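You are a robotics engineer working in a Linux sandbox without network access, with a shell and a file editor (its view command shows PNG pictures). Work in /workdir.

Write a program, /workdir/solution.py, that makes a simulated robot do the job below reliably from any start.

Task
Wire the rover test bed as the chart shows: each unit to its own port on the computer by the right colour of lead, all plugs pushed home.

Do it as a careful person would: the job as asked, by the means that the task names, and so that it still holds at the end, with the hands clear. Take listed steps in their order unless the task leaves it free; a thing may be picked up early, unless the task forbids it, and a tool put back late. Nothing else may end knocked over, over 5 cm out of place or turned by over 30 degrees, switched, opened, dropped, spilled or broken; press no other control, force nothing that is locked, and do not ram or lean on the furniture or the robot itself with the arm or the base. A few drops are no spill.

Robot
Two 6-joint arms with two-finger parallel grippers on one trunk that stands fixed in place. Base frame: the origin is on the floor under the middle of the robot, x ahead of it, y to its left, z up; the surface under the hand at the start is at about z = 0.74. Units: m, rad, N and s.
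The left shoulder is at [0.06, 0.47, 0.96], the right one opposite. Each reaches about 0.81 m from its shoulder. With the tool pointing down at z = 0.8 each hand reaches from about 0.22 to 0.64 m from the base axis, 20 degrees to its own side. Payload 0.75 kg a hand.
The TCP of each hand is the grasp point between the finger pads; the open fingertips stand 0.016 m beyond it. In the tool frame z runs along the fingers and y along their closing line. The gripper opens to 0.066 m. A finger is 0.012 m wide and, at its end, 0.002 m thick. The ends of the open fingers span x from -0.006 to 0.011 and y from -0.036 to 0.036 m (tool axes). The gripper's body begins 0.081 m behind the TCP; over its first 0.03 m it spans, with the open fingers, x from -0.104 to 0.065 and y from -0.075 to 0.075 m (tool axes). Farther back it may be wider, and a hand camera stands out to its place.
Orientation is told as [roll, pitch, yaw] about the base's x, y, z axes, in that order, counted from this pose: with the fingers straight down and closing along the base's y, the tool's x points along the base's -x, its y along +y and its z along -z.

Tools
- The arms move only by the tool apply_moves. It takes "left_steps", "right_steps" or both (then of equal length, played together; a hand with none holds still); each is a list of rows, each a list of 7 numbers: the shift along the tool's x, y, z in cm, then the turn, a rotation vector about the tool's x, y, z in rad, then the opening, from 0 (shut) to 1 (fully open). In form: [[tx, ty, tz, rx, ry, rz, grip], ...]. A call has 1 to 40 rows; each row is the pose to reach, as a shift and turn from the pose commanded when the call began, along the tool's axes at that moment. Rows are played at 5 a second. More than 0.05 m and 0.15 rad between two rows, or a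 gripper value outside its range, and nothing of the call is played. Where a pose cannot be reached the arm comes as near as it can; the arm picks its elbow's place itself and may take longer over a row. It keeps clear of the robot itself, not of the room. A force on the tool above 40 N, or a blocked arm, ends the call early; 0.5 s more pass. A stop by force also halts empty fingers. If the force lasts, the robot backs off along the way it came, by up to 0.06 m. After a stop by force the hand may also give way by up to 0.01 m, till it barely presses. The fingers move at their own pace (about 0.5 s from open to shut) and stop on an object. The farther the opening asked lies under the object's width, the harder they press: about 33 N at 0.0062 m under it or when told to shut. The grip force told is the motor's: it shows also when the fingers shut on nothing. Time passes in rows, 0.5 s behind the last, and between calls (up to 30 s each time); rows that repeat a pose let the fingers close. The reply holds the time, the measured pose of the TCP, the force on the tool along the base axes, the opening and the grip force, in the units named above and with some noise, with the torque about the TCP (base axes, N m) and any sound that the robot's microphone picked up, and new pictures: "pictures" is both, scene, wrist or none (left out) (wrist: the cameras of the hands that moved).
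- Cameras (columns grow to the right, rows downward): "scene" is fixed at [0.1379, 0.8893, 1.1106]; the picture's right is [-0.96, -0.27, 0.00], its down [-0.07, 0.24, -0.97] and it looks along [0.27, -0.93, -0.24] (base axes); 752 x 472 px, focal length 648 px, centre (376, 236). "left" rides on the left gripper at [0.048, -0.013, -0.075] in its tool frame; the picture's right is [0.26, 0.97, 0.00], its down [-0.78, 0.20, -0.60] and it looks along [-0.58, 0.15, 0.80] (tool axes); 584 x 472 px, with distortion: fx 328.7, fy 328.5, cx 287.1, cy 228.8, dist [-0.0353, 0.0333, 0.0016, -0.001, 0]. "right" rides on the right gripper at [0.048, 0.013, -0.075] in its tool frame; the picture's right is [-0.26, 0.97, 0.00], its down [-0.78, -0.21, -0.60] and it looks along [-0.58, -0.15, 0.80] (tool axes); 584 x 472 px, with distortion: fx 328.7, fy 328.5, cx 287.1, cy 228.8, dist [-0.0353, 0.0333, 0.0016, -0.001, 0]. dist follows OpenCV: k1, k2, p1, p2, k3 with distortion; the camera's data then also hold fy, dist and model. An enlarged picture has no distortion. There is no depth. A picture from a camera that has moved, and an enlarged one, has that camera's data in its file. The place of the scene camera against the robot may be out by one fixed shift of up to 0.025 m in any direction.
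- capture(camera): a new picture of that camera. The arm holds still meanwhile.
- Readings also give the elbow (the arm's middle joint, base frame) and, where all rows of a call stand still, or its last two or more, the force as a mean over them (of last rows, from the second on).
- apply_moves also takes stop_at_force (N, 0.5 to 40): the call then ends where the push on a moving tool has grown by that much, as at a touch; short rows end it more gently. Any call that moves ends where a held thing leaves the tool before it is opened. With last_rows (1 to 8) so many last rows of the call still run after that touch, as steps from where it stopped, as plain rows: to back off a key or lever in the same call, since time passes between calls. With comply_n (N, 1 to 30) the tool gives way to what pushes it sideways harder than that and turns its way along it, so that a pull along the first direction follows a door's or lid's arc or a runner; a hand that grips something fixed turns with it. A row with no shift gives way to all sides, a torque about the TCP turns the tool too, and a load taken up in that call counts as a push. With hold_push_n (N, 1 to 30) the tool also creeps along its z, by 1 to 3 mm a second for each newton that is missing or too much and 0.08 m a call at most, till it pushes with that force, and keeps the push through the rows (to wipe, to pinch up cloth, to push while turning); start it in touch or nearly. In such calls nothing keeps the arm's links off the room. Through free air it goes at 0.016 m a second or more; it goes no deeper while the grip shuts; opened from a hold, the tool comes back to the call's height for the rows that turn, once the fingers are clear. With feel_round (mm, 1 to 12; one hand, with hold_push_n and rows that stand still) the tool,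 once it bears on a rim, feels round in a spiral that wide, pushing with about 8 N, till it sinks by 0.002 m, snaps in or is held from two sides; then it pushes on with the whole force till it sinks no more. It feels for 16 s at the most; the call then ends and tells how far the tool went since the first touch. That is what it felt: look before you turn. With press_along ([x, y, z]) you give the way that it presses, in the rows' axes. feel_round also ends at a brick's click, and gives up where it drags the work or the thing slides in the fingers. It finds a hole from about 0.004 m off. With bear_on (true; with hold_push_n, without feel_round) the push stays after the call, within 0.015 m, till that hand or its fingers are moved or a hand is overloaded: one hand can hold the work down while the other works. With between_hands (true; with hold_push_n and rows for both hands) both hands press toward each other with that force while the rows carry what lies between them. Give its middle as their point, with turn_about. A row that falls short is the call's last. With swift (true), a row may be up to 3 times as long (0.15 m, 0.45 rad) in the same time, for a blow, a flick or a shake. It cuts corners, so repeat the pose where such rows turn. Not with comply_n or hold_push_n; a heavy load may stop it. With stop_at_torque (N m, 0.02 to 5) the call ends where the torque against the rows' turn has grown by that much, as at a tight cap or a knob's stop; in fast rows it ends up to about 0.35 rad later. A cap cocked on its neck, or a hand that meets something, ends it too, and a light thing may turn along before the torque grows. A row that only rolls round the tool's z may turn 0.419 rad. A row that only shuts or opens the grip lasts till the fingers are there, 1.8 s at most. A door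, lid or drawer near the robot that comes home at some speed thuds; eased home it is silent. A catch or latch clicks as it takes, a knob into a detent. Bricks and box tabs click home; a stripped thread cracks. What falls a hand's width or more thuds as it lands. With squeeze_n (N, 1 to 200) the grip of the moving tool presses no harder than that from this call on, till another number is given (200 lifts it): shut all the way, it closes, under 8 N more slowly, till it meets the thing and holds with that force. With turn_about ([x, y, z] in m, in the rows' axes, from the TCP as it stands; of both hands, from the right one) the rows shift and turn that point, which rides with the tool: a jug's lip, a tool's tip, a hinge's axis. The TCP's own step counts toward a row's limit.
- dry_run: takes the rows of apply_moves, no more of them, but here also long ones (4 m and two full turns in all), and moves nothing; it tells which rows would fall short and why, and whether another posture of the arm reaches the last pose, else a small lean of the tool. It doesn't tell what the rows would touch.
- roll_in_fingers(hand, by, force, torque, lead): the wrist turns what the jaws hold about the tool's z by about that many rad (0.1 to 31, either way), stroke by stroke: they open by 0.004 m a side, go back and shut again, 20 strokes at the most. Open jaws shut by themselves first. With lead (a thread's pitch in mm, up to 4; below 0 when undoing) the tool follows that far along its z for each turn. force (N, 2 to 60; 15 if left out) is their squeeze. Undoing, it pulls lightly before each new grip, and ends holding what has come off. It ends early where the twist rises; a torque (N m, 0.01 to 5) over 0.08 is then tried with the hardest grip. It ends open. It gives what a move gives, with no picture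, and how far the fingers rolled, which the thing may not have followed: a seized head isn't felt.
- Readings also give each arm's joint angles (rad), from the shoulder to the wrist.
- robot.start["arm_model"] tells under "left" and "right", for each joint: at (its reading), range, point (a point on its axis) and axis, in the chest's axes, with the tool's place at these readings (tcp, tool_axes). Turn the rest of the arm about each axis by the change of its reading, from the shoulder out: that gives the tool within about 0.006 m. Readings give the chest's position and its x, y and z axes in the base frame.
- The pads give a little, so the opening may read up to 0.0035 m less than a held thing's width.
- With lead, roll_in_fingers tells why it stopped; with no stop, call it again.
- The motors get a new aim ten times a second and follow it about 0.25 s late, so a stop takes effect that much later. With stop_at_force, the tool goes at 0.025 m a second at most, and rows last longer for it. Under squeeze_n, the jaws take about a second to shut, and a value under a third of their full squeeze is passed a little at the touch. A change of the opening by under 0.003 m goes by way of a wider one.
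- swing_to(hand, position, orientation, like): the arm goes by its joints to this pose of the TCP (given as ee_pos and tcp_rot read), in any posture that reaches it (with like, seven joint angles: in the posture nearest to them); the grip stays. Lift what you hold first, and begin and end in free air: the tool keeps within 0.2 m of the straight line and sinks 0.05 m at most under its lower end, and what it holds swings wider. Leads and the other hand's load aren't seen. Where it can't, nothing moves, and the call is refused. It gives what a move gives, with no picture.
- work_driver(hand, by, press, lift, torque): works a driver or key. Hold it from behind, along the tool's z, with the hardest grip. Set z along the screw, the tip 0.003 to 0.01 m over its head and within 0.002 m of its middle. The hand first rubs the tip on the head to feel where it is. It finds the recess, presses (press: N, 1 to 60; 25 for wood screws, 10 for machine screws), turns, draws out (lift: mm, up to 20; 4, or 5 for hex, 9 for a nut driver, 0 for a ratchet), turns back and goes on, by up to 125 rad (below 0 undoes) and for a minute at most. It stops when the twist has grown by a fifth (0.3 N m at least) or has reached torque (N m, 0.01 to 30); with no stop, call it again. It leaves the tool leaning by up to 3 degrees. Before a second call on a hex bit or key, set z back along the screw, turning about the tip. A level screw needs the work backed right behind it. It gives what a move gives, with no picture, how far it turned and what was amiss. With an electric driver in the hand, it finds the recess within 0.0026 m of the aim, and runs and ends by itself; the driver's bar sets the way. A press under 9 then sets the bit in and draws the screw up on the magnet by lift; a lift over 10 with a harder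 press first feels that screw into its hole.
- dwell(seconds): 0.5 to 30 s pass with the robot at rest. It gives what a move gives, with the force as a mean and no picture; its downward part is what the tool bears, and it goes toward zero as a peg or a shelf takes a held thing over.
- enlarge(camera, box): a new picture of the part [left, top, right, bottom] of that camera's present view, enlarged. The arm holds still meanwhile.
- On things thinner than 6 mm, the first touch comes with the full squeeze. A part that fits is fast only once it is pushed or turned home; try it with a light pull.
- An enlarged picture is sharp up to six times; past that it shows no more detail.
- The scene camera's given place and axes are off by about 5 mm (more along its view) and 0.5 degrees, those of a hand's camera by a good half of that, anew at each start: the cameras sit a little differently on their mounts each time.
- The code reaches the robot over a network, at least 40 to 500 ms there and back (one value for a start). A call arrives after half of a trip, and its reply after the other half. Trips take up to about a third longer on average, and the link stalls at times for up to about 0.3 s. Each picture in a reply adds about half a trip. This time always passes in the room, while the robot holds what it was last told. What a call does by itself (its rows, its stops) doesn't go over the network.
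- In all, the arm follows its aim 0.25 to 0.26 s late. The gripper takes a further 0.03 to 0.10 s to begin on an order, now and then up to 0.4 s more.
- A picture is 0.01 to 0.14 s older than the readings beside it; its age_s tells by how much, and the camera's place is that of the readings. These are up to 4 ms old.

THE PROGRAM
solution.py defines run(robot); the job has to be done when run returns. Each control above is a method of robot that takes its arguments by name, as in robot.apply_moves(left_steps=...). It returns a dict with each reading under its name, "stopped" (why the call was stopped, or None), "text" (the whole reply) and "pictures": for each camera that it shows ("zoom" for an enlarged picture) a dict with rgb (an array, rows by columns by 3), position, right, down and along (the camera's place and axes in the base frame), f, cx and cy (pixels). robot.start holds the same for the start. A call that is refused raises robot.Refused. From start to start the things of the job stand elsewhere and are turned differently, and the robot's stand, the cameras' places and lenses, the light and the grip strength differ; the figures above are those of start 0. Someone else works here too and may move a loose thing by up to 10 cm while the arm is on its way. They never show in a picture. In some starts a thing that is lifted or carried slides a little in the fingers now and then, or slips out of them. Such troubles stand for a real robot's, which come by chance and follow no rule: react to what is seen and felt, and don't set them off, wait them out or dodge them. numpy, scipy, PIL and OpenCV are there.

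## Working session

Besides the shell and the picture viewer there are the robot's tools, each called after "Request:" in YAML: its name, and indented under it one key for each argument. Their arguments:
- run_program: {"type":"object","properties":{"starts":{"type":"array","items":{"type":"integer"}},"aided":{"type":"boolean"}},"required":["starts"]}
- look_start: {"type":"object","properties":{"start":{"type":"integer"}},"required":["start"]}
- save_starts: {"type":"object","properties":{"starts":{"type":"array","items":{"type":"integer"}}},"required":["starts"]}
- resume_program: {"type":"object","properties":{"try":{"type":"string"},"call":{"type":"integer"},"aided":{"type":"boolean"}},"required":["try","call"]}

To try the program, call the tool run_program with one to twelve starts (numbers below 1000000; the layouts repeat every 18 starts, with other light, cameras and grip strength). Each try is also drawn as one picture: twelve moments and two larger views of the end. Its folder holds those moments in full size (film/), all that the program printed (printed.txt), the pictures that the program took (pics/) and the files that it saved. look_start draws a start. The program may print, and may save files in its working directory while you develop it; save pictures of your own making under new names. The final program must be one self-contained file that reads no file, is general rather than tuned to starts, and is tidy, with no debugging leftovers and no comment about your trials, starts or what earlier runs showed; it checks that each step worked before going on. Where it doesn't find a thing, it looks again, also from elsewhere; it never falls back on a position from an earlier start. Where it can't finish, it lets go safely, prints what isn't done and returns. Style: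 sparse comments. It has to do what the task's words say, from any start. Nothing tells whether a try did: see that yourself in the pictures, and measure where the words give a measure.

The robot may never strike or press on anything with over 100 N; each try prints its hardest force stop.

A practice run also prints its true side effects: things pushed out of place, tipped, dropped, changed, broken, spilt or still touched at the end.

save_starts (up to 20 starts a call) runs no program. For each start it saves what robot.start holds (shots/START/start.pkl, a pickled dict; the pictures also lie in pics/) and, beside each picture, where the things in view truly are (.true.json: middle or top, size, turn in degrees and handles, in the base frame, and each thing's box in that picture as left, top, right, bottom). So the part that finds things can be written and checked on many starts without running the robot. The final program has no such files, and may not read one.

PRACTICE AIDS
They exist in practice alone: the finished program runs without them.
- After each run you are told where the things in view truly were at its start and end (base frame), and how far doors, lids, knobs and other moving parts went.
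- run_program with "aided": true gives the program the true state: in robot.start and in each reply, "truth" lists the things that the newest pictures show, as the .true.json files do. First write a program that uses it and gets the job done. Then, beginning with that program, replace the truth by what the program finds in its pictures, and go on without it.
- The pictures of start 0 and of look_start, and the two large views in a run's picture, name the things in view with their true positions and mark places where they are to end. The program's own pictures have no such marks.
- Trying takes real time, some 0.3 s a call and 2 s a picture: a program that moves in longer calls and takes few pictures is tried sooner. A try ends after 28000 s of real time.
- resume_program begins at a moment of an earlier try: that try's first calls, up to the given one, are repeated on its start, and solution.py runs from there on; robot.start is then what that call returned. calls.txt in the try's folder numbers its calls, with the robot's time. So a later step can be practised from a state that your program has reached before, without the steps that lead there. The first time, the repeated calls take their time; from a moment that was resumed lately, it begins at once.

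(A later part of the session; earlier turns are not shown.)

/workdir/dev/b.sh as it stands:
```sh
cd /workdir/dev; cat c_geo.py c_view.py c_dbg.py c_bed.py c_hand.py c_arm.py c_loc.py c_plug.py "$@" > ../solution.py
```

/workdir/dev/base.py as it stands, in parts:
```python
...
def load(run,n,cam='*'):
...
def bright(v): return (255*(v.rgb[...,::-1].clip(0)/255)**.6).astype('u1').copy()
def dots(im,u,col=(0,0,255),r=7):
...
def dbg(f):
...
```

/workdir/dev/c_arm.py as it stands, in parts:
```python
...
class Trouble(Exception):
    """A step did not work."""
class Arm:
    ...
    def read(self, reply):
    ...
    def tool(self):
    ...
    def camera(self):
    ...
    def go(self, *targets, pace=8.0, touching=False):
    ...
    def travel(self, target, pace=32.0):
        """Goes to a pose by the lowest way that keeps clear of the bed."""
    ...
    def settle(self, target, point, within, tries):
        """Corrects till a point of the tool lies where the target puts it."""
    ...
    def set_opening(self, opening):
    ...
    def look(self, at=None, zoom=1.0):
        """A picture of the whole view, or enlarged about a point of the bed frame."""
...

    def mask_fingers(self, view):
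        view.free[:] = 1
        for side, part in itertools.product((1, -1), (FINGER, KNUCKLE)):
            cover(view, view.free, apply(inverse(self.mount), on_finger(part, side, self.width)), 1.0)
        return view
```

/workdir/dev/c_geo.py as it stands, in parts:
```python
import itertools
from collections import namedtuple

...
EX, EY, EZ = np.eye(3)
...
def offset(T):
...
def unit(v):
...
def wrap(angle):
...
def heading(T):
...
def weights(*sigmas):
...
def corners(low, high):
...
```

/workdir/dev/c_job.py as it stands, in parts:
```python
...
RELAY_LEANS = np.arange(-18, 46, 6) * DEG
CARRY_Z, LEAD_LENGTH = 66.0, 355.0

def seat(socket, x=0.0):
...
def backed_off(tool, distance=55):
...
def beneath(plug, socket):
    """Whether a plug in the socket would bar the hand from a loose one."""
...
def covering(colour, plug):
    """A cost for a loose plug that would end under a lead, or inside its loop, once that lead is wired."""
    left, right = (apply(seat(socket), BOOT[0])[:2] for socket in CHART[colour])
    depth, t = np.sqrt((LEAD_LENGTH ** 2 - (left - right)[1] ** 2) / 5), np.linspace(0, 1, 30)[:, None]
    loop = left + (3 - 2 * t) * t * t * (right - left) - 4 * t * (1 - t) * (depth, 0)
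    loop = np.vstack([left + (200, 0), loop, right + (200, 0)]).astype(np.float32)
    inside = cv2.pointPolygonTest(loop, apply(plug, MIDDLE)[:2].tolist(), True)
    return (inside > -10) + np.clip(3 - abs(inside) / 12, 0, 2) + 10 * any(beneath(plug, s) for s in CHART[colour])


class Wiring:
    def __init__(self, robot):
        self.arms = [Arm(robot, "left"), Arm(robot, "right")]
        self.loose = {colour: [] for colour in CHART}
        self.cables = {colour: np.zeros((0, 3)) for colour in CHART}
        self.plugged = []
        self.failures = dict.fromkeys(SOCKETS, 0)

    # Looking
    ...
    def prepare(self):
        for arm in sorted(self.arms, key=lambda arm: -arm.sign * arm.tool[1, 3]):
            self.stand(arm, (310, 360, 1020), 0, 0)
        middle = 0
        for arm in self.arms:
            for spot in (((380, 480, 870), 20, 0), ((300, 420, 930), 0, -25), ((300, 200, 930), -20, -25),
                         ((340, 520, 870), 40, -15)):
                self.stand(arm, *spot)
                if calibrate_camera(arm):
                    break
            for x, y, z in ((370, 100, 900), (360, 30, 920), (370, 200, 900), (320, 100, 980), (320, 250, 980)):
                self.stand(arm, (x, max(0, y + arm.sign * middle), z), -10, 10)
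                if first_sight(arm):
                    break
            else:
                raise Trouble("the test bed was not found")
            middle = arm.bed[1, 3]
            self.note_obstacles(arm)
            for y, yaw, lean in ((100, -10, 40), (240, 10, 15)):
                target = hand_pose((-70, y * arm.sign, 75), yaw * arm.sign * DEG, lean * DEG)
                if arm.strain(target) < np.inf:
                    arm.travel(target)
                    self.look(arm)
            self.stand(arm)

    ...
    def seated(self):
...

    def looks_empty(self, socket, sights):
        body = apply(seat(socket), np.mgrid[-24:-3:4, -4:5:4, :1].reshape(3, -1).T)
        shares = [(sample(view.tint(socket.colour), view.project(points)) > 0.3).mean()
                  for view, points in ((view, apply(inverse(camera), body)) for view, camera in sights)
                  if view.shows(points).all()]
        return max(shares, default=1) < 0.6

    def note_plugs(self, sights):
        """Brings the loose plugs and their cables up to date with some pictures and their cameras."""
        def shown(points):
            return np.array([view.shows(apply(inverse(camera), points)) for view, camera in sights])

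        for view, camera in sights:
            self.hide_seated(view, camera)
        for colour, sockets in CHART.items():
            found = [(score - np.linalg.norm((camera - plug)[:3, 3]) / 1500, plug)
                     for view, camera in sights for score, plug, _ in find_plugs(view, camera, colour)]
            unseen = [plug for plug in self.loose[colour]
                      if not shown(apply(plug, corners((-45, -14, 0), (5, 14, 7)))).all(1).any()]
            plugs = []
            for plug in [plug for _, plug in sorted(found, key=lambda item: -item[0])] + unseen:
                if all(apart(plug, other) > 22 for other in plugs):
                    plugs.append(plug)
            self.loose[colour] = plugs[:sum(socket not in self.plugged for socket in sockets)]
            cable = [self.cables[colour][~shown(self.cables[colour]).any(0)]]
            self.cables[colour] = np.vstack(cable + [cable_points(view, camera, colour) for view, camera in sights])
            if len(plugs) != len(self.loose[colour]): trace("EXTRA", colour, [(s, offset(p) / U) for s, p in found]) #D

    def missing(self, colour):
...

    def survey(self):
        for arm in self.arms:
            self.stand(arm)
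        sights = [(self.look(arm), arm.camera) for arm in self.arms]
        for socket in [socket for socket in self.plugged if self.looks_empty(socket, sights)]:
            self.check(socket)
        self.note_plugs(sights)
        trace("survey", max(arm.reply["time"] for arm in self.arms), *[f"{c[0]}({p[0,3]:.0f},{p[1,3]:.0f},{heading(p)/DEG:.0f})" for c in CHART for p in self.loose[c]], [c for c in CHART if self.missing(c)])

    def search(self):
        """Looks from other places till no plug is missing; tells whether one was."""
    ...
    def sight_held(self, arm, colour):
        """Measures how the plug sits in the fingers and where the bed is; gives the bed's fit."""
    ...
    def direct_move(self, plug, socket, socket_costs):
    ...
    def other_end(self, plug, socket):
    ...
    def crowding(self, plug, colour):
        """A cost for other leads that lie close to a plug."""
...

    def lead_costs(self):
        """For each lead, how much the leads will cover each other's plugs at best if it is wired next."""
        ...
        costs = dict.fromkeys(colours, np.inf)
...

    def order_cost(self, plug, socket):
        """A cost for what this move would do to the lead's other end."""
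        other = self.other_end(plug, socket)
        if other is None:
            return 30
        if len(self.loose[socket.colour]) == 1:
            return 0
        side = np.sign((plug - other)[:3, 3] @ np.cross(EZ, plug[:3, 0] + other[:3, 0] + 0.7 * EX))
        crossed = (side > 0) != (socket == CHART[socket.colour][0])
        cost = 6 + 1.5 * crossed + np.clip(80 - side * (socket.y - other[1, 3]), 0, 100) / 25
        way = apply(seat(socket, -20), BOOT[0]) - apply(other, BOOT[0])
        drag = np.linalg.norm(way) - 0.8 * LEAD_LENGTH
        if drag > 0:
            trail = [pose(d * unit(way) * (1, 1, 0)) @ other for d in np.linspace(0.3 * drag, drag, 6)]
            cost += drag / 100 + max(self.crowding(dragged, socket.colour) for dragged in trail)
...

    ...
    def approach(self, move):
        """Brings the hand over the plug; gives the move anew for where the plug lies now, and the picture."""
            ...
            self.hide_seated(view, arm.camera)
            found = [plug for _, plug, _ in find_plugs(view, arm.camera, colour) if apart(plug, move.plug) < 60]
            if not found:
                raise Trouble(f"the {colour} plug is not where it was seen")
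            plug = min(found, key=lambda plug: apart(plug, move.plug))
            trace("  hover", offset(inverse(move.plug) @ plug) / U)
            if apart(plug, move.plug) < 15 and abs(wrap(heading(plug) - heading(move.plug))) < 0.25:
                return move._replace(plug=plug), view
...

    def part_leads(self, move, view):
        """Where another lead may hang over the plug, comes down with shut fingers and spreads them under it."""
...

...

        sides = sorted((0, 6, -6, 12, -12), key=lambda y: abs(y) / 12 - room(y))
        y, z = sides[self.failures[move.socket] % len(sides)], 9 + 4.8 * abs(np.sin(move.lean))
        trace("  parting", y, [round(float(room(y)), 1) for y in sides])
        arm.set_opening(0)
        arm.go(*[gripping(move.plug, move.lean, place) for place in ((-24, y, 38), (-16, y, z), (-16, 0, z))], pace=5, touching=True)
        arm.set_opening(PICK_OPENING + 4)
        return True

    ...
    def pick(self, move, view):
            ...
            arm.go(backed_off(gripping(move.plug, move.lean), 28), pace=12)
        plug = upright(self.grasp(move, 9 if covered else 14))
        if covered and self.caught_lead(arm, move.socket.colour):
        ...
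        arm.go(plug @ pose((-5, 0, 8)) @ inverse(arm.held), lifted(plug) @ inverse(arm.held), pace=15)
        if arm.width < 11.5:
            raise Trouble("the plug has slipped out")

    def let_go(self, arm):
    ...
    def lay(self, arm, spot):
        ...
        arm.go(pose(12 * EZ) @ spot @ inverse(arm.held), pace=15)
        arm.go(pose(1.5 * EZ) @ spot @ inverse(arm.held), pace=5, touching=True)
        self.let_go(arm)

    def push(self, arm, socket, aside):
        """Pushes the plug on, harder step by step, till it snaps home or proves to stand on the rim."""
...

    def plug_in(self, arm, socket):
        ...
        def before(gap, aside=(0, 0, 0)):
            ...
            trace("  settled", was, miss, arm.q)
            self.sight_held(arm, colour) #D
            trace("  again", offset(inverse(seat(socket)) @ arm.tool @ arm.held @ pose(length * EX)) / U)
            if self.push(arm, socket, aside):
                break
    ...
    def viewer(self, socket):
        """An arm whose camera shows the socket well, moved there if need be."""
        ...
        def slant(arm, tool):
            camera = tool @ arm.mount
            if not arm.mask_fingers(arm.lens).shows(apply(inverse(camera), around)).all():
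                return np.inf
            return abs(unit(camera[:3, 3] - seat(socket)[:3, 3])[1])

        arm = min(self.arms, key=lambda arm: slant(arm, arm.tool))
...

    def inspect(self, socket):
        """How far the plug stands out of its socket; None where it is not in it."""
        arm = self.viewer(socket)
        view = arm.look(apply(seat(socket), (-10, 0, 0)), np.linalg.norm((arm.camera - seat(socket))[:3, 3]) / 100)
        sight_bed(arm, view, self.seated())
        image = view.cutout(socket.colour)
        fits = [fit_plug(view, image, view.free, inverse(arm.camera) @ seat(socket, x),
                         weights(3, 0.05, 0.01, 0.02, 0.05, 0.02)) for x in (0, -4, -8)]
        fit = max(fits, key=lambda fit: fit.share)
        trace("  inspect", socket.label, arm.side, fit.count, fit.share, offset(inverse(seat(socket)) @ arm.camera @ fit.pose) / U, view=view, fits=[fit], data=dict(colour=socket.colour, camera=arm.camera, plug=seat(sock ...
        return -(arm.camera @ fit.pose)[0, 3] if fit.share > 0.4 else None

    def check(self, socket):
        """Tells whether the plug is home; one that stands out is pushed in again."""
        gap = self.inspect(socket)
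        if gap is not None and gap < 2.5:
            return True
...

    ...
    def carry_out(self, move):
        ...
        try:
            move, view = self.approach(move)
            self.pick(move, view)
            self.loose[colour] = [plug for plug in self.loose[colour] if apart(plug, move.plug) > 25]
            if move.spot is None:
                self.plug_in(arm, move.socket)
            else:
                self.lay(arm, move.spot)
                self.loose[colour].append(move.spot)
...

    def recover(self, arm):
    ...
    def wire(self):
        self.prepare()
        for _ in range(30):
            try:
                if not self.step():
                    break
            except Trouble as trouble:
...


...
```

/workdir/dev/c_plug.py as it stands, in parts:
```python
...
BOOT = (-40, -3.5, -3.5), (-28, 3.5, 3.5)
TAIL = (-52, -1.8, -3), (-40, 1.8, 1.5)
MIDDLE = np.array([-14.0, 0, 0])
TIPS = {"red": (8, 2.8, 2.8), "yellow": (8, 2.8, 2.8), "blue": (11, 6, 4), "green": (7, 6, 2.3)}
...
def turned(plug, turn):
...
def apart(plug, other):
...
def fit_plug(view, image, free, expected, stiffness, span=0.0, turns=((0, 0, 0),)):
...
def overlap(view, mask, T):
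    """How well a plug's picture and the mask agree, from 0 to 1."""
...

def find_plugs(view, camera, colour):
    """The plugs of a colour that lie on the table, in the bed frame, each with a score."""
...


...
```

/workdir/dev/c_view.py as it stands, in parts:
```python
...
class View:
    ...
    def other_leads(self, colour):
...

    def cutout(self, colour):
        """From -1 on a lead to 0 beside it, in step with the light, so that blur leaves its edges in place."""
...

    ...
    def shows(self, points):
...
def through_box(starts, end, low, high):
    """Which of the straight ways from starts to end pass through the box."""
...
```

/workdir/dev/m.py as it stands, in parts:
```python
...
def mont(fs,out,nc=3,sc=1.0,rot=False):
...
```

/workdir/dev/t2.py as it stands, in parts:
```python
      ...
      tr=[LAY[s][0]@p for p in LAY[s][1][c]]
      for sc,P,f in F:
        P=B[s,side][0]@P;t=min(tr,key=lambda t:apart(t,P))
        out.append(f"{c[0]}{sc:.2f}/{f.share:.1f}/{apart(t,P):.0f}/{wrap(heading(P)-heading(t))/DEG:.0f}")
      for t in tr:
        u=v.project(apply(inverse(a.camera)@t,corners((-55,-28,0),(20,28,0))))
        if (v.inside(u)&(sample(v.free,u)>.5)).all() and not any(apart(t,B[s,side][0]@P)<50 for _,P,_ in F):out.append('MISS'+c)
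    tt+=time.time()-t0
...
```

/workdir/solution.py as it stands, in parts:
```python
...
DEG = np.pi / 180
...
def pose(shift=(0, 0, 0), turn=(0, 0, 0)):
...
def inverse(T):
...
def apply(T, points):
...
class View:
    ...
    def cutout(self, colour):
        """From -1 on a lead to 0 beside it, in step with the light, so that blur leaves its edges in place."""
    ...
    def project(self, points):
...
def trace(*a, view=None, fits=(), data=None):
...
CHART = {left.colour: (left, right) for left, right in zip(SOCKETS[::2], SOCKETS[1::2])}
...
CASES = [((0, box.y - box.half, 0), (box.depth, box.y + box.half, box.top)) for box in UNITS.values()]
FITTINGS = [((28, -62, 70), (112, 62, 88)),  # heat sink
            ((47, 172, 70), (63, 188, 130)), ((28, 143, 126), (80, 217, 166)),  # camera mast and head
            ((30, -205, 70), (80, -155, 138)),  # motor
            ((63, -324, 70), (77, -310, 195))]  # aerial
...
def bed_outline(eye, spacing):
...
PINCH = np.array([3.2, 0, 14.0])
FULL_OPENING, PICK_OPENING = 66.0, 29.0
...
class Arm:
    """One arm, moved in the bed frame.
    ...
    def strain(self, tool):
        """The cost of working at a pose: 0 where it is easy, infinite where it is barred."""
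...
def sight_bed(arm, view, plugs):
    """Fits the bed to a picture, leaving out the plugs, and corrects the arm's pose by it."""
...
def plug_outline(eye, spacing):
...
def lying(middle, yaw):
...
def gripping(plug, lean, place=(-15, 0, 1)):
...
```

View /workdir/view/m.png

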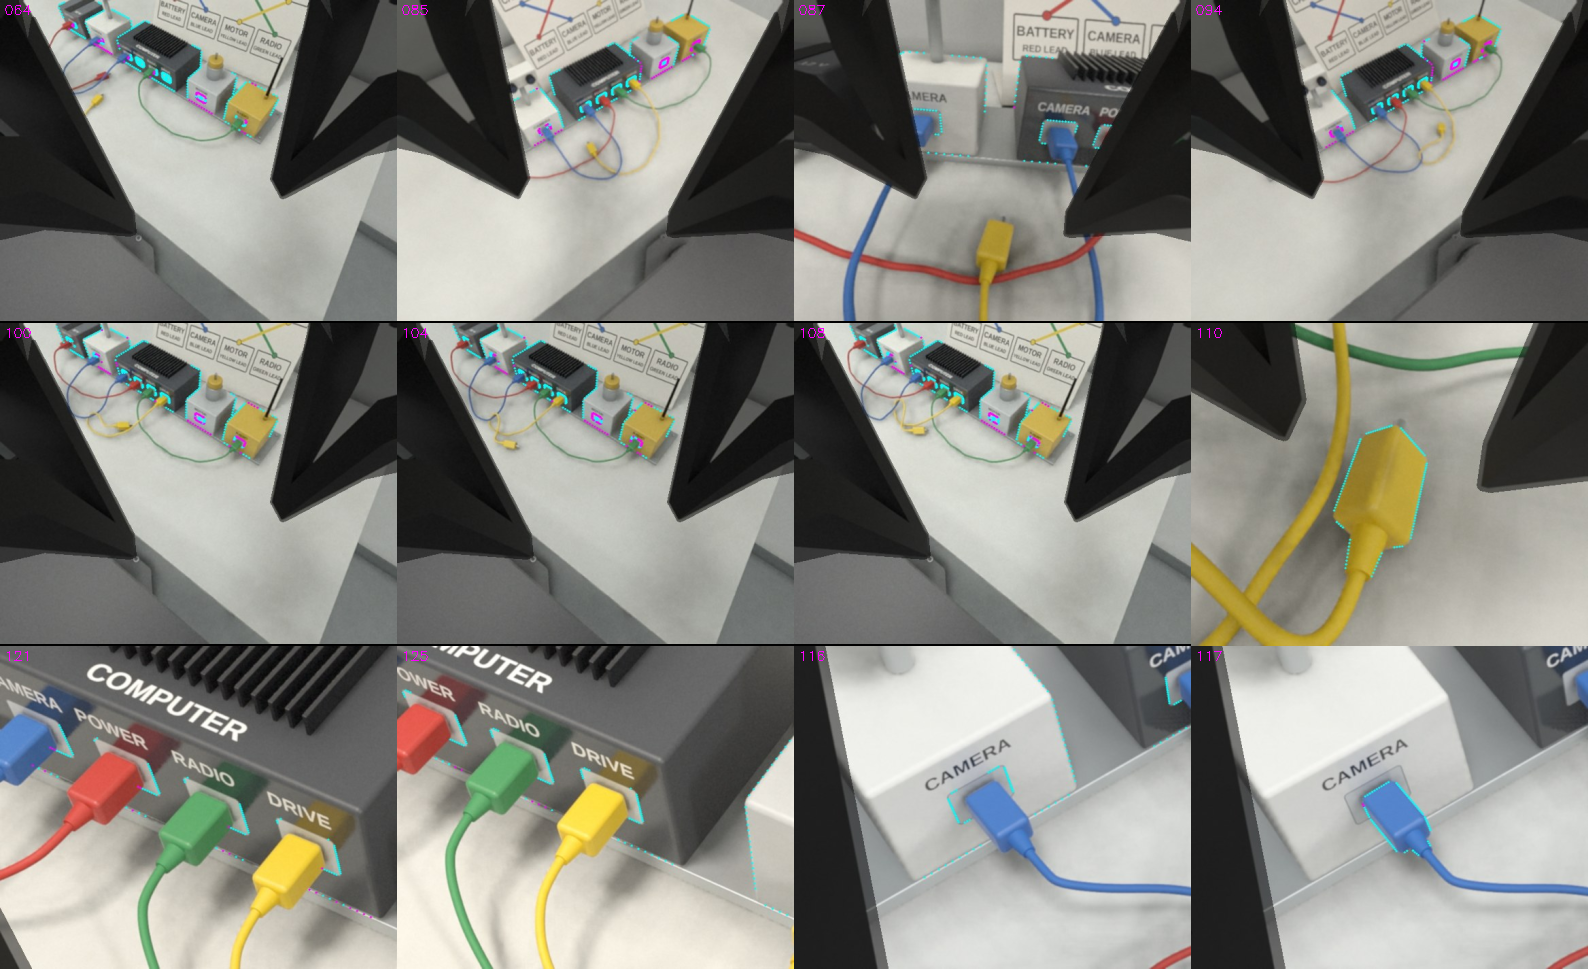

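```bash
cd /workdir; cat > dev/t5.py <<'E'
from base import *
sys.path.insert(0,'.')
from solution import *
st=pickle.load(open(f'shots/0/start.pkl','rb'))
class R: start=st
a=Arm(R,'left');a.bed=pose((0,0,740));print(a.chain.limits.T,a.chain.upper,a.chain.fore,a.chain.hand,a.chain.shoulder)
print('min base y for the left arm; lean 24/33/45 | any')
for x in (280,330,380,430,480,530):
  out=[]
  for h in (-80,-40,-15,0,15,40,80):
    r=[]
    for leans in ([24],[33],[45],range(-18,46,6)):
      ys=[y for y in range(-300,301,10) if any(a.strain(gripping(lying((x,y,7),h*DEG),l*DEG))<4 for l in leans)]
      r.append(min(ys) if ys else 999)
    out.append(f'{h}:'+'/'.join(map(str,r)))
  print(x,*out)
for x in (480,510,540):
  print('seat',x,[min(y for y in range(-300,301,10) if all(a.strain(gripping(pose((x+d,y,40)),l*DEG))<4 for d in(-45,0))) for l in (24,27,33,39,45)])
E
python3 dev/t5.py
```

```text
[[-3.1 -1.8  0.  -3.1 -1.8 -3.1]
 [ 3.1  1.2  3.1  3.1  2.2  3.1]] 305.8345631219598 299.98414958127375 199.73317200705546 [ 60.1 470.  960.1]
min base y for the left arm; lean 24/33/45 | any
280 -80:-160/-190/-210/-210 -40:999/999/999/-100 -15:999/999/999/-90 0:-100/999/999/-100 15:999/999/999/-80 40:999/999/999/-90 80:10/40/80/-140
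330 -80:-140/-170/-190/-190 -40:-130/-160/999/-160 -15:-110/-120/999/-120 0:-90/-90/-90/-90 15:-60/-60/999/-60 40:-20/-10/999/-60 80:30/60/100/-110
380 -80:-110/-140/-170/-160 -40:-110/-140/-160/-150 -15:-90/-100/-110/-110 0:-70/-70/-70/-80 15:-40/-40/-30/-40 40:0/10/30/-30 80:50/90/130/-80
430 -80:-80/-110/-130/-130 -40:-80/-110/-140/-130 -15:-60/-80/-90/-90 0:-40/-50/-60/-60 15:-20/-20/-20/-20 40:20/40/60/10 80:90/120/160/-40
480 -80:-40/-70/-90/-90 -40:-50/-80/-110/-100 -15:-30/-50/-70/-70 0:-10/-20/-30/-30 15:10/10/10/10 40:60/70/80/50 80:130/160/200/0
530 -80:20/-10/-40/-30 -40:-10/-40/-70/-70 -15:10/-20/-40/-30 0:30/10/0/0 15:50/40/40/40 40:100/100/120/100 80:180/210/260/60
seat 480 [-30, -30, -40, -50, -50]
seat 510 [-10, -10, -20, -30, -40]
seat 540 [20, 10, 0, -10, -20]
```

```bash
cd /workdir; cat > dev/t6.py <<'E'
from base import *
sys.path.insert(0,'.')
from solution import *
ims=[]
for a in sys.argv[1:]:
    r,n=a.split(':');d,v=dbg(f'runs/{r}/dbg/{int(n):03d}.pkl');T=inverse(d['camera'])@d['plug']
    c=v.project(apply(T,(-14,0,0))).astype(int);k=2
    for src in (bright(v),np.dstack([(-v.cutout(d['colour'])*220).clip(0,255).astype('u1')]*3)):
      im=cv2.resize(src,None,fx=k,fy=k,interpolation=cv2.INTER_CUBIC)
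      dots(im,(v.project(apply(T,plug_outline(inverse(T)[:3,3],1.5)[:,:3]))+.5)*k-.5,(255,0,255),8)
      dots(im,(v.project(apply(inverse(d['camera']),bed_outline(d['camera'][:3,3],1.5)[:,:3]))+.5)*k-.5,(255,255,0),8)
      im=cv2.getRectSubPix(im,(380,380),tuple((c*k).tolist()))[::-1,::-1].copy();ims.append(im)
    print(v.f,v.centre,d['camera'][:3,3])
mont(ims,'view/m.png',4,1)
E
python3 dev/t6.py 016_start2:122 016_start2:126 016_start7:117 016_start2:134
```

```text
1821.0 [-327.1 -254.2] [-265.4 -324.8  438.1]
1775.9 [-178.  -168.7] [-264.9 -324.7  439.1]
1685.9 [-45.6 -16.3] [-322.1  243.6  437.2]
1570.5 [520.  167.2] [-264.9 -324.8  440.4]
```

View /workdir/view/m.png

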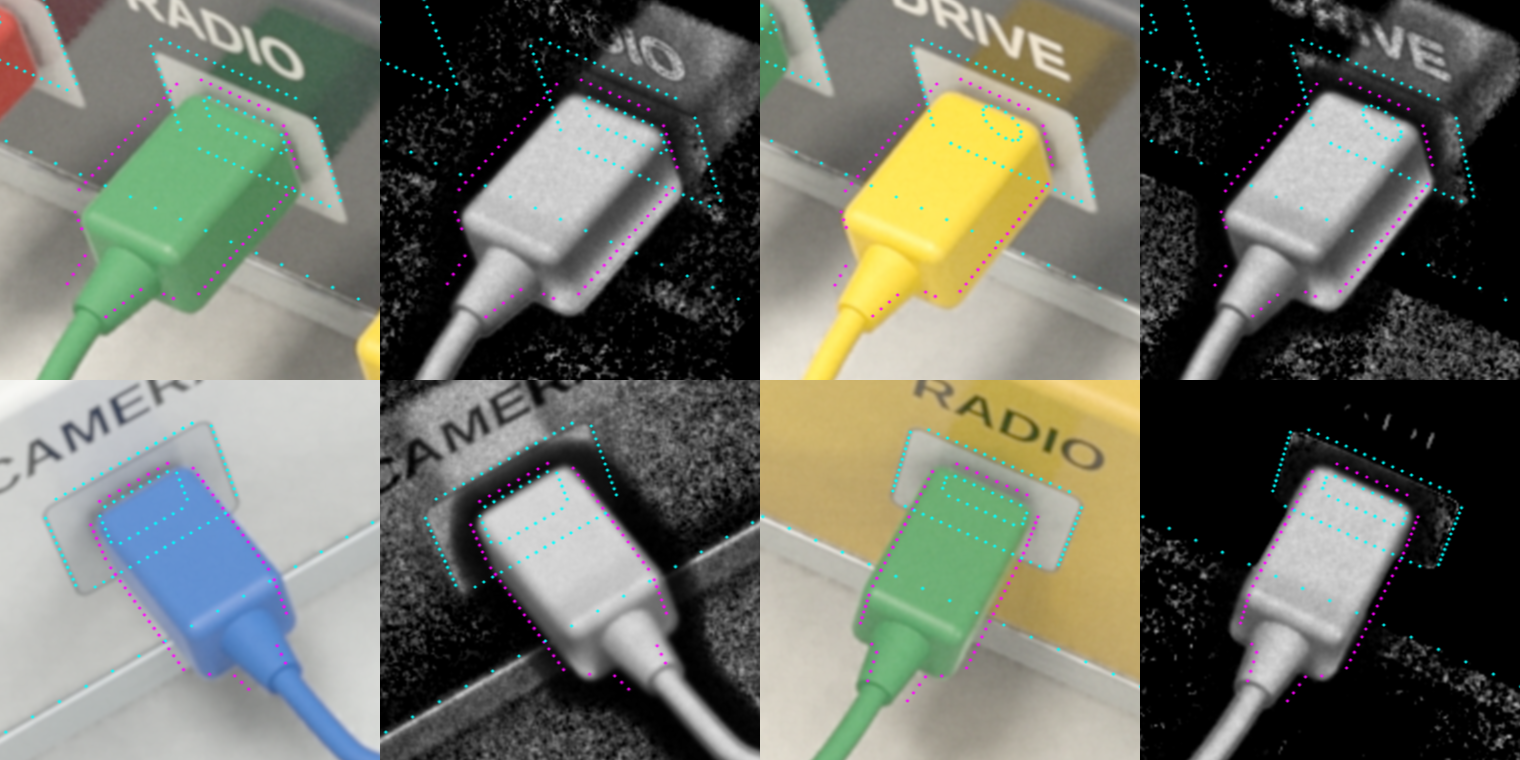

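```bash
cd /workdir/dev; cat > ed.py <<'E'
import re
class F:
    def __init__(s,n): s.n=n;s.s=open(n).read()
    def __enter__(s): return s
    def __exit__(s,t,*a):
        if t is None: open(s.n,'w').write(s.s)
    def rep(s,a,b):
        assert a in s.s,a
        s.s=s.s.replace(a,b)
    def swap(s,name,new,indent='    '):
        m=re.search(rf'^{indent}def {name}\(.*?(?=^{indent}def |^{indent}# |^{indent}@|^def |^class |\Z)',s.s,re.S|re.M)
        tail=re.search(r'\n*\Z',m.group(0)).group(0)
        s.s=s.s[:m.start()]+(new.strip('\n')+tail if new else '')+s.s[m.end():]
E
python3 - <<'E'
from ed import F
with F('c_geo.py') as f: f.rep('import itertools\n','import copy\nimport itertools\n')
with F('c_view.py') as f:
    f.rep('''    def cutout(self''','''    def only(self, colour):
        """The same picture with the other leads masked out."""
        view = copy.copy(self)
        view.free = self.free * (cv2.dilate(np.any(self.other_leads(colour), 0).astype(np.uint8), np.ones((3, 3))) == 0)
        return view

    def cutout(self''')
with F('c_plug.py') as f:
    f.rep('MIDDLE = np.array([-14.0, 0, 0])','MIDDLE, REAR = -14 * EX, -40 * EX')
    f.swap('find_plugs','''
def find_plugs(whole, camera, colour):
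    """The plugs of a colour that lie on the table, in the bed frame, each with a score."""
    view, tint = whole.only(colour), whole.tint(colour)
    table = np.stack(np.mgrid[-400:120:1.5, -640:640:1.5, 9:10], -1)[:, :, 0]
    pixels = view.project(apply(inverse(camera), table)).astype(np.float32).clip(-99, 9999)
    own, hidden = ((cv2.remap(image, pixels, None, cv2.INTER_LINEAR) > 0.4).astype(np.uint8)
                   for image in (tint * whole.free, whole.free - view.free))
    from_above = own | hidden & cv2.morphologyEx(own, cv2.MORPH_CLOSE, cv2.getStructuringElement(cv2.MORPH_ELLIPSE, (9, 9)))
    from_above &= (table[..., 0] < -4) | (np.abs(table[..., 1]) > 364)
    thick = cv2.distanceTransform(from_above, cv2.DIST_L2, 5) * 1.5 > 6.5
    count, labels, stats, _ = cv2.connectedComponentsWithStats(thick.astype(np.uint8))
    found, image, mask = [], None, tint > 0.4
    for label in range(1, count):
        middle = table[labels == label].mean(0)
        if stats[label, 4] > 900 or any(through_box(middle, camera[:3, 3], *box) for box in CASES + FITTINGS):
            continue
        image = view.cutout(colour) if image is None else image
        middle += (middle - camera[:3, 3]) * 2 / (camera[2, 3] - 9)
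        guesses = [inverse(camera) @ lying(middle, yaw * DEG) @ pose(d * EX)
                   for yaw in range(0, 360, 15) for d in (-6, 1, 8)]
        scores = np.array([overlap(view, mask, T) for T in guesses])
        best = int(scores.argmax())
        reverse = max(np.arange(best + 30, best + 43) % len(guesses), key=scores.item)
        fits = [fit_plug(view, image, view.free, guesses[k], weights(8, 8, 1, 0.05, 0.05, 0.2)) for k in (best, reverse)]
        fit = max(fits, key=lambda fit: overlap(view, mask, fit.pose) + 0.02 * (camera @ fit.pose)[0, 0])
        score = overlap(view, mask, fit.pose)
        shown = whole.shows(apply(fit.pose, corners((-34, -8, -6), (0, 8, 6)))).mean()
        if score > 0.5 and shown > 0.7 and fit.share > 0.45:
            found.append((score * shown, camera @ fit.pose))
    return found


def refit_plug(whole, camera, plug, colour):
    """The pose of a plug that lies about there, perhaps tilted; None where the picture does not show it."""
    view, image, stiffness = whole.only(colour), whole.cutout(colour), weights(10, 10, 4, 0.15, 0.15, 0.2)
    fits = []
    for span, rolls, turns in ((5, (0,), (0,)), (14, (0, -30, 30, -60, 60, 90), (-18, 0, 18))):
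        tilts = [np.array([0, pitch, yaw]) * DEG for pitch in turns for yaw in turns]
        fits += [fit_plug(view, image, view.free, inverse(camera) @ turned(plug, roll * DEG * EX), stiffness, span, tilts)
                 for roll in rolls]
        fit = max(fits, key=lambda fit: fit.share - 0.05 * abs((camera @ fit.pose)[2, 1]) - (fit.count < 30))
        if fit.share > 0.88:
            break
    trace("  near", [round(f.share, 2) for f in fits], fit.count, offset(inverse(plug) @ camera @ fit.pose) / U, offset(camera @ fit.pose) / U, view=view, fits=[fit], data=dict(colour=colour, camera=camera, plug=plug))
    return camera @ fit.pose if fit.share > 0.6 and fit.count >= 30 else None
''','')
with F('c_job.py') as f:
    f.rep('CARRY_Z, LEAD_LENGTH = 66.0, 355.0','CARRY_Z, LEAD_LENGTH, TOW_LENGTH = 66.0, 355.0, 265.0')
    f.rep('apply(seat(socket), BOOT[0])[:2]','apply(seat(socket), REAR)[:2]')
    f.rep('for score, plug, _ in find_plugs','for score, plug in find_plugs')
    f.rep('''class Wiring:''','''def towed(other, y):
    """Where a lead's loose end comes to lie when its other plug is carried along the bed as far as y."""
    way = (-85, y, 7) - apply(other, REAR)
    drag = max(0, np.linalg.norm(way) - TOW_LENGTH)
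    turn = 0.8 * wrap(np.arctan2(-way[1], -way[0]) - heading(other)) * (1 - np.exp(-drag / 30))
    return pose(apply(other, REAR) + drag * unit(way), (heading(other) + turn) * EZ) @ pose(-REAR)


class Wiring:''')
    f.rep('self.plugged = []','self.plugged, self.in_work = [], None')
    f.rep('''        self.note_plugs(sights)
''','''        before = dict(self.loose)
        self.note_plugs(sights)
        doubtful = [plug for colour in CHART for plug in self.loose[colour] if self.crowding(plug, colour) > 2]
        for plug in doubtful + [plug for colour in CHART if self.missing(colour) for plug in before[colour]]:
            self.look_closer(plug)
''')
    f.rep('''    def survey(self):''','''    def look_closer(self, plug):
        around = apply(plug, corners((-50, -20, 0), (15, 20, 7)))
        arms = [arm for arm in self.arms if arm.shows(around, arm.tool)]
        self.note_plugs([(arm.look(apply(plug, MIDDLE), 4), arm.camera) for arm in arms])

    def survey(self):''')
    f.rep('''            return np.array([view.shows(apply(inverse(camera), points)) for view, camera in sights])
''','''            rows = [view.shows(apply(inverse(camera), points)) for view, camera in sights]
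            return np.array(rows, bool).reshape(len(sights), len(points))
''')
    f.rep('''            camera = tool @ arm.mount
            if not arm.mask_fingers(arm.lens).shows(apply(inverse(camera), around)).all():
                return np.inf
            return abs(unit(camera[:3, 3] - seat(socket)[:3, 3])[1])
''','''            return abs(unit((tool @ arm.mount - seat(socket))[:3, 3])[1]) if arm.shows(around, tool) else np.inf
''')
    f.swap('lead_costs','''
    def hindrance(self, first, later):
        """A cost for wiring one lead before another."""
        left, right = (socket.y for socket in CHART[first])
        cost = sum(covering(first, plug) for plug in self.loose[later])
        if left - right > 0.5 * LEAD_LENGTH:  # a wide arc sweeps its half of the table
            cost += sum(1.5 * (plug[1, 3] * left > 0) for plug in self.loose[later])
        return cost * (1.5 if left * CHART[later][0].y < 0 else 1)

    def lead_costs(self):
        """For each lead, how much the leads will hinder each other at best if it is wired next."""
        colours = [colour for colour in CHART if any(socket not in self.plugged for socket in CHART[colour])]
        cover = {pair: self.hindrance(*pair) for pair in itertools.permutations(colours, 2)}
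        costs = dict.fromkeys(colours, np.inf)
        for order in itertools.permutations(colours):
            cost = sum(cover[pair] for pair in itertools.combinations(order, 2)) - 6 * (order[0] == self.in_work)
            costs[order[0]] = min(costs[order[0]], cost)
        return costs
''')
    f.swap('order_cost','''
    def order_cost(self, plug, socket):
        """A cost for what this move would do to the lead's other end."""
        other = self.other_end(plug, socket)
        if other is None:
            return 30
        if len(self.loose[socket.colour]) == 1:
            return 0
        side = np.sign((plug - other)[:3, 3] @ np.cross(EZ, plug[:3, 0] + other[:3, 0] + 0.7 * EX))
        crossed = (side > 0) != (socket == CHART[socket.colour][0])
        passing = np.clip(80 - side * (socket.y - other[1, 3]), 0, 100) / 20
        left = towed(other, socket.y)
        return 4 + 10 * crossed + passing + apart(left, other) / 200 + 4 * beneath(left, socket)
''')
    f.rep('''            found = [plug for _, plug, _ in find_plugs(view, arm.camera, colour) if apart(plug, move.plug) < 60]
            if not found:
                raise Trouble(f"the {colour} plug is not where it was seen")
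            plug = min(found, key=lambda plug: apart(plug, move.plug))
''','''            found = [plug for _, plug in find_plugs(view, arm.camera, colour) if apart(plug, move.plug) < 60]
            plug = min(found, key=lambda plug: apart(plug, move.plug), default=None)
            if plug is None: trace("  NOTFOUND", view=view, data=dict(colour=colour, camera=arm.camera, plug=move.plug)) #D
            plug = refit_plug(view, arm.camera, move.plug, colour) if plug is None else plug
            if plug is None:
                raise Trouble(f"the {colour} plug is not where it was seen")
''')
    f.rep('''if apart(plug, move.plug) < 15 and abs(wrap(heading(plug) - heading(move.plug))) < 0.25:''','''if apart(plug, move.plug) < 20 and abs(wrap(heading(plug) - heading(move.plug))) < 0.3:''')
    f.rep('''        y, z = sides[self.failures[move.socket] % len(sides)], 9 + 4.8 * abs(np.sin(move.lean))
''','''        y, z = sides[self.failures[move.socket] % 2], 12 + 4.8 * abs(np.sin(move.lean))
''')
    f.rep('''        arm.go(*[gripping(move.plug, move.lean, place) for place in ((-24, y, 38), (-16, y, z), (-16, 0, z))], pace=5, touching=True)
        arm.set_opening(PICK_OPENING + 4)
''','''        stops = [gripping(move.plug, move.lean, place) for place in ((-24, y, 38), (-17, y, z), (-17, 0, z))]
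        arm.go(*stops[:2], pace=5)
        miss = arm.settle(stops[1], PINCH, (3, 3, 1.5), 2)
        miss2 = arm.settle(stops[2], PINCH, (3, 3, 1.5), 2)
        trace("  parted", miss, miss2)
        arm.set_opening(PICK_OPENING + 4)
''')
    f.swap('grasp','''
    def shut_on(self, arm, target, above):
        arm.opening = PICK_OPENING
        arm.go(backed_off(target, above), target, pace=4)
        miss = arm.settle(target, PINCH, (1.5, 1.5, 1), 3)
        arm.set_opening(0)
        trace("  grip", miss, arm.width, arm.force)

    def grasp(self, move, above):
        """Finds the plug from close by and shuts the fingers on it, coming from that far above."""
        arm, colour = move.arm, move.socket.colour
        plug = refit_plug(arm.look(apply(move.plug, MIDDLE), 2), arm.camera, move.plug, colour)
        if plug is None:
            raise Trouble(f"the {colour} plug is not seen well")
        place = ((-15, -18, -13)[self.failures[move.socket] % 3], 0, 1 + (self.crowding(plug, colour) > 1.2) * 1.5)
        self.shut_on(arm, gripping(plug, move.lean, place), above)
        if not 11.5 < arm.width < 18:
            raise Trouble(f"the fingers did not close on the {colour} plug alone")
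        return plug

    def pull_free(self, move, view):
        """Draws a plug back by its cable, out from under what lies on it."""
        arm, colour = move.arm, move.socket.colour
        tail = lying(apply(move.plug, 1.25 * REAR) * (1, 1, 0) + 4.5 * EZ, heading(move.plug))
        target = gripping(tail, move.lean)
        ways = [pose(tail[:3, :3] @ (x, y, 0)) for x, y in ((-50, 0), (-35, 35), (-35, -35), (-10, 40), (-10, -40))]
        way = min(ways, key=lambda way: self.crowding(way @ move.plug, colour) + arm.strain(way @ target) / 4)
        trace("  PULL FREE", way[:3, 3])
        self.part_leads(move._replace(plug=tail), view)
        self.shut_on(arm, target, 10)
        arm.go(pose(5 * EZ) @ target, pose(5 * EZ) @ way @ target, pace=8, touching=True)
        self.let_go(arm)
''')
    f.rep('''9 if covered else 14))''','''12 if covered else 14))''')
    f.rep('''        if arm.width < 11.5:
            raise Trouble("the plug has slipped out")
''','''        if arm.width < FLAT_GRIP:
            raise Trouble("the plug has slipped out" if arm.width < 11.5 else "the plug lay on its side")
''')
    f.rep('TOW_LENGTH = 66.0, 355.0, 265.0','TOW_LENGTH = 66.0, 355.0, 265.0\nFLAT_GRIP = 14.5  # a narrower grip holds a plug that is on its side')
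    f.rep('arm.go(pose(1.5 * EZ) @ spot','arm.go(pose((1.5 if arm.width > FLAT_GRIP else 14) * EZ) @ spot')
    f.rep('''    def push(self''','''    def tow(self, move):
        """Carries the plug past its socket where that draws the lead's other end to a better place."""
        arm, colour = move.arm, move.socket.colour
        other, onward = self.loose[colour][0], next(socket for socket in CHART[colour] if socket != move.socket)
        wired = [c for c in CHART if all(socket in self.plugged for socket in CHART[c])]
        socket_costs = {arm: self.socket_costs(arm, onward) for arm in self.arms}

        def target(y):
            return pose((-46, y, CARRY_Z)) @ inverse(arm.held)

        def cost(y):
            left = towed(other, y)
            hindrance = sum(covering(c, left) for c in wired) + self.crowding(left, colour) / 2
            reach = min(5, self.direct_move(left, onward, socket_costs).cost / 2)
            return hindrance + reach + abs(y - move.socket.y) / 100 + arm.strain(target(y)) / 10

        ys = move.socket.y + np.sign(move.socket.y - other[1, 3]) * np.arange(0, 176, 25)
        y = min(ys, key=cost)
        trace("  tow", y, offset(towed(other, y)) / U, np.array([cost(y) for y in ys]))
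        if y != move.socket.y:
            arm.travel(target(y), pace=20)

    def push(self''')
    f.rep('''            if move.spot is None:
                self.plug_in''','''            if move.spot is None:
                if self.loose[colour]:
                    self.tow(move)
                self.plug_in''')
    f.rep('''            move, view = self.approach(move)
''','''            self.in_work = colour
            move, view = self.approach(move)
            if self.failures[move.socket] % 4 == 2:
                self.pull_free(move, view)
                self.failures[move.socket] += 1
                return
''')
    f.rep('''            self.sight_held(arm, colour) #D
            trace("  again", offset(inverse(seat(socket)) @ arm.tool @ arm.held @ pose(length * EX)) / U)
''','')
    f.swap('inspect','''
    def inspect(self, socket):
        """How far the plug stands out of its socket; None where it is not in it."""
        arm = self.viewer(socket)
        view = arm.look(apply(seat(socket), (-10, 0, 0)), np.linalg.norm((arm.camera - seat(socket))[:3, 3]) / 100)
        sighted = sight_bed(arm, view, self.seated())
        bed, image = sighted.pose if sighted else inverse(arm.camera), view.cutout(socket.colour)
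        fits = [fit_plug(view, image, view.only(socket.colour).free, bed @ seat(socket, x),
                         weights(3, 0.1, 0.02, 0.04, 0.05, 0.05)) for x in (0, -4, -8)]
        fit = max(fits, key=lambda fit: fit.count)
        trace("  inspect", socket.label, arm.side, fit.count, fit.share, offset(inverse(bed @ seat(socket)) @ fit.pose) / U, view=view, fits=[fit] + [sighted] * bool(sighted), data=dict(colour=socket.colour, camera=inverse(bed), plug=seat(socket)))
        if self.looks_empty(socket, [(view, inverse(bed))], 0.3):
            return None
        return -(inverse(bed) @ fit.pose)[0, 3]
''')
    f.rep('def looks_empty(self, socket, sights):','def looks_empty(self, socket, sights, least=0.6):')
    f.rep('default=1) < 0.6','default=1) < least')
    f.rep('gap is not None and gap < 2.5','gap is not None and gap < 3')
    f.rep('''                for arm in self.arms:
                    self.recover(arm)''','''                for arm in self.arms:
                    if arm.tool[2, 3] < 200:
                        self.recover(arm)''')
    f.rep('''        for _ in range(30):
            try:
''','''        for _ in range(30):
            if sum(self.failures.values()) > 9: break #D
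            try:
''')
with F('c_arm.py') as f:
    f.rep('''    def mask_fingers(self''','''    def shows(self, points, tool):
        return self.mask_fingers(self.lens).shows(apply(inverse(tool @ self.mount), points)).all()

    def mask_fingers(self''')
E
sh b.sh c_job.py; cd ..; sed -i 's/for sc,P,f in F/for sc,P in F/; s/{f.share:.1f}\///; s/for _,P,_ in F/for _,P in F/' dev/t2.py; python3 dev/t2.py | grep -c MISS;  python3 dev/t2.py | tail -4; cat > dev/t7.py <<'E'
from base import *
sys.path.insert(0,'.')
import solution as S
from solution import *
S.trace=lambda *a,**k:print(*a)
for a in sys.argv[1:]:
    r,n=a.split(':');d,v=dbg(f'runs/{r}/dbg/{int(n):03d}.pkl');t=time.time()
    refit_plug(v,d['camera'],d['plug'],d['colour']);print(a,round(time.time()-t,1),[(round(s,2),offset(p)/U) for s,p in find_plugs(v,d['camera'],d['colour'])])
E
python3 dev/t7.py 016_start0:{32,43,78} 016_start2:{77,81} 016_start4:{88,110,114,118}
```

```text
0
16 r b0.92/16/-1 y0.93/13/1 y0.87/15/-2 g0.79/14/-0
17 l r0.87/24/-0 r0.81/27/-2 b0.87/27/0 y0.94/23/-1 y0.92/25/-2
17 r r0.85/42/1 b0.86/34/2 b0.92/33/-2 y0.89/40/-3 g0.81/33/-3 g0.82/34/-1
0.55097410413954
  near [0.33, 1.0, 0.52, 1.0, 0.7, 0.59, 0.73] 101 [ 1.3 -9.2 -1.  -0.8 -0.5 -1.7] [-104.2  -75.9    6.1   -0.    -0.2    0.9]
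016_start0:32 0.8 [(np.float64(0.9), array([-104.3,  -75.9,    6.1,   -0.3,   -0. ,    0.8]))]
  near [0.26, 0.3, 0.47, 0.33, 0.3, 0.31, 0.31] 50 [ -5.1   8.8 -23.8 -23.7  21.9  13.9] [-123.8   68.   -16.8  -31.1   11.7   60.2]
016_start0:43 0.6 [(np.float64(0.69), array([-139.9,   83.7,    6.4,   -0.1,   -0.5,   65.8]))]
  near [0.45, 0.99, 0.93, 0.4, 0.53, 0.79, 0.72] 78 [ -1.4 -12.5   0.    0.5  -0.5  -2.7] [-79.9 -51.6   6.2   0.4   1.2  33.7]
016_start0:78 0.6 [(np.float64(0.82), array([-80. , -51.7,   6.3,   0.3,   0.5,  33.6]))]
  near [0.28, 0.7, 0.69, 1.0, 0.56, 1.0, 0.49] 94 [ 0.  -5.4  2.  20.5 -0.8  7.2] [-116.   189.9    8.6   19.2   11.4   63.7]
016_start2:77 0.6 [(np.float64(0.93), array([-117.1,  189.6,    8.9,    1.6,    8.3,   64.5]))]
  near [0.3, 0.55, 0.42, 0.42, 0.5, 0.54, 0.56] 62 [-9.1 11.1 -7.9  6.6 18.6 18.6] [-137.   186.2   -1.2   -3.6   22.3   79.6]
016_start2:81 0.7 []
  near [0.3, 1.0, 0.76, 0.47, 0.77, 0.6, 0.74] 114 [ 3.2 13.8 -0.3 -1.5  1.7 22. ] [-67.2 124.8   5.7  -0.7   2.8  10.8]
016_start4:88 0.8 [(np.float64(0.85), array([-67.3, 124.8,   5.8,  -0.6,   2.4,  10.9]))]
  near [0.8, 0.78, 0.78, 1.0, 0.78, 1.0, 1.0] 113 [-0.8  1.8  0.1 50.2 -4.1  4.3] [-114.9  -57.3    8.5   47.4  -23.2  -44.3]
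016_start4:110 0.8 [(np.float64(0.74), array([-116.2,  -56.6,   10.2,  -11.8,    7. ,  -48.1]))]
  near [0.5, 0.55, 0.54, 0.54, 0.52, 0.77, 0.52] 86 [-0.6  0.9  1.1 54.8 -1.8  2.5] [-113.8  -57.5    9.2   48.6  -22.5  -44.2]
016_start4:114 0.6 [(np.float64(0.73), array([-115.1,  -57.4,    9.8,   -6.6,    7. ,  -48.3]))]
  near [0.6, 0.61, 0.69, 0.61, 0.45, 0.6, 0.62] 74 [-11.4   0.2  10.1 -38.6   5.2   3.8] [-119.4  -49.2   18.5  -35.7   24.6  -42.8]
016_start4:118 0.6 []
```

```bash
cd /workdir; ls; ls dev; wc -l dev/c_*.py solution.py; cat dev/b.sh
```

```text
dev
pics
runs
shots
solution.py
start0
view
L.py
an1.py
an10.py
an11.py
an12.py
an13.py
an14.py
an15.py
an16.py
an17.py
an2.py
an3.py
an4.py
an5.py
an6.py
an7.py
an8.py
an9.py
b.sh
ba0.pkl
ba1.pkl
base.py
beds.pkl
c_arm.py
c_bed.py
c_dbg.py
c_geo.py
c_hand.py
c_job.py
c_loc.py
c_plug.py
c_view.py
ed.py
kin.py
lay.pkl
lg.sh
lib0.py
lst.py
m.py
mont.py
old_job1.py
p.py
plugs.pkl
pu.py
t1.py
t2.py
t3.py
t4.py
t5.py
t6.py
t7.py
x1.py
x2.py
x3.py
   274 dev/c_arm.py
    82 dev/c_bed.py
    29 dev/c_dbg.py
    70 dev/c_geo.py
    46 dev/c_hand.py
   633 dev/c_job.py
    67 dev/c_loc.py
   121 dev/c_plug.py
   193 dev/c_view.py
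  1515 solution.py
  3030 total
cd /workdir/dev; cat c_geo.py c_view.py c_dbg.py c_bed.py c_hand.py c_arm.py c_loc.py c_plug.py "$@" > ../solution.py
```

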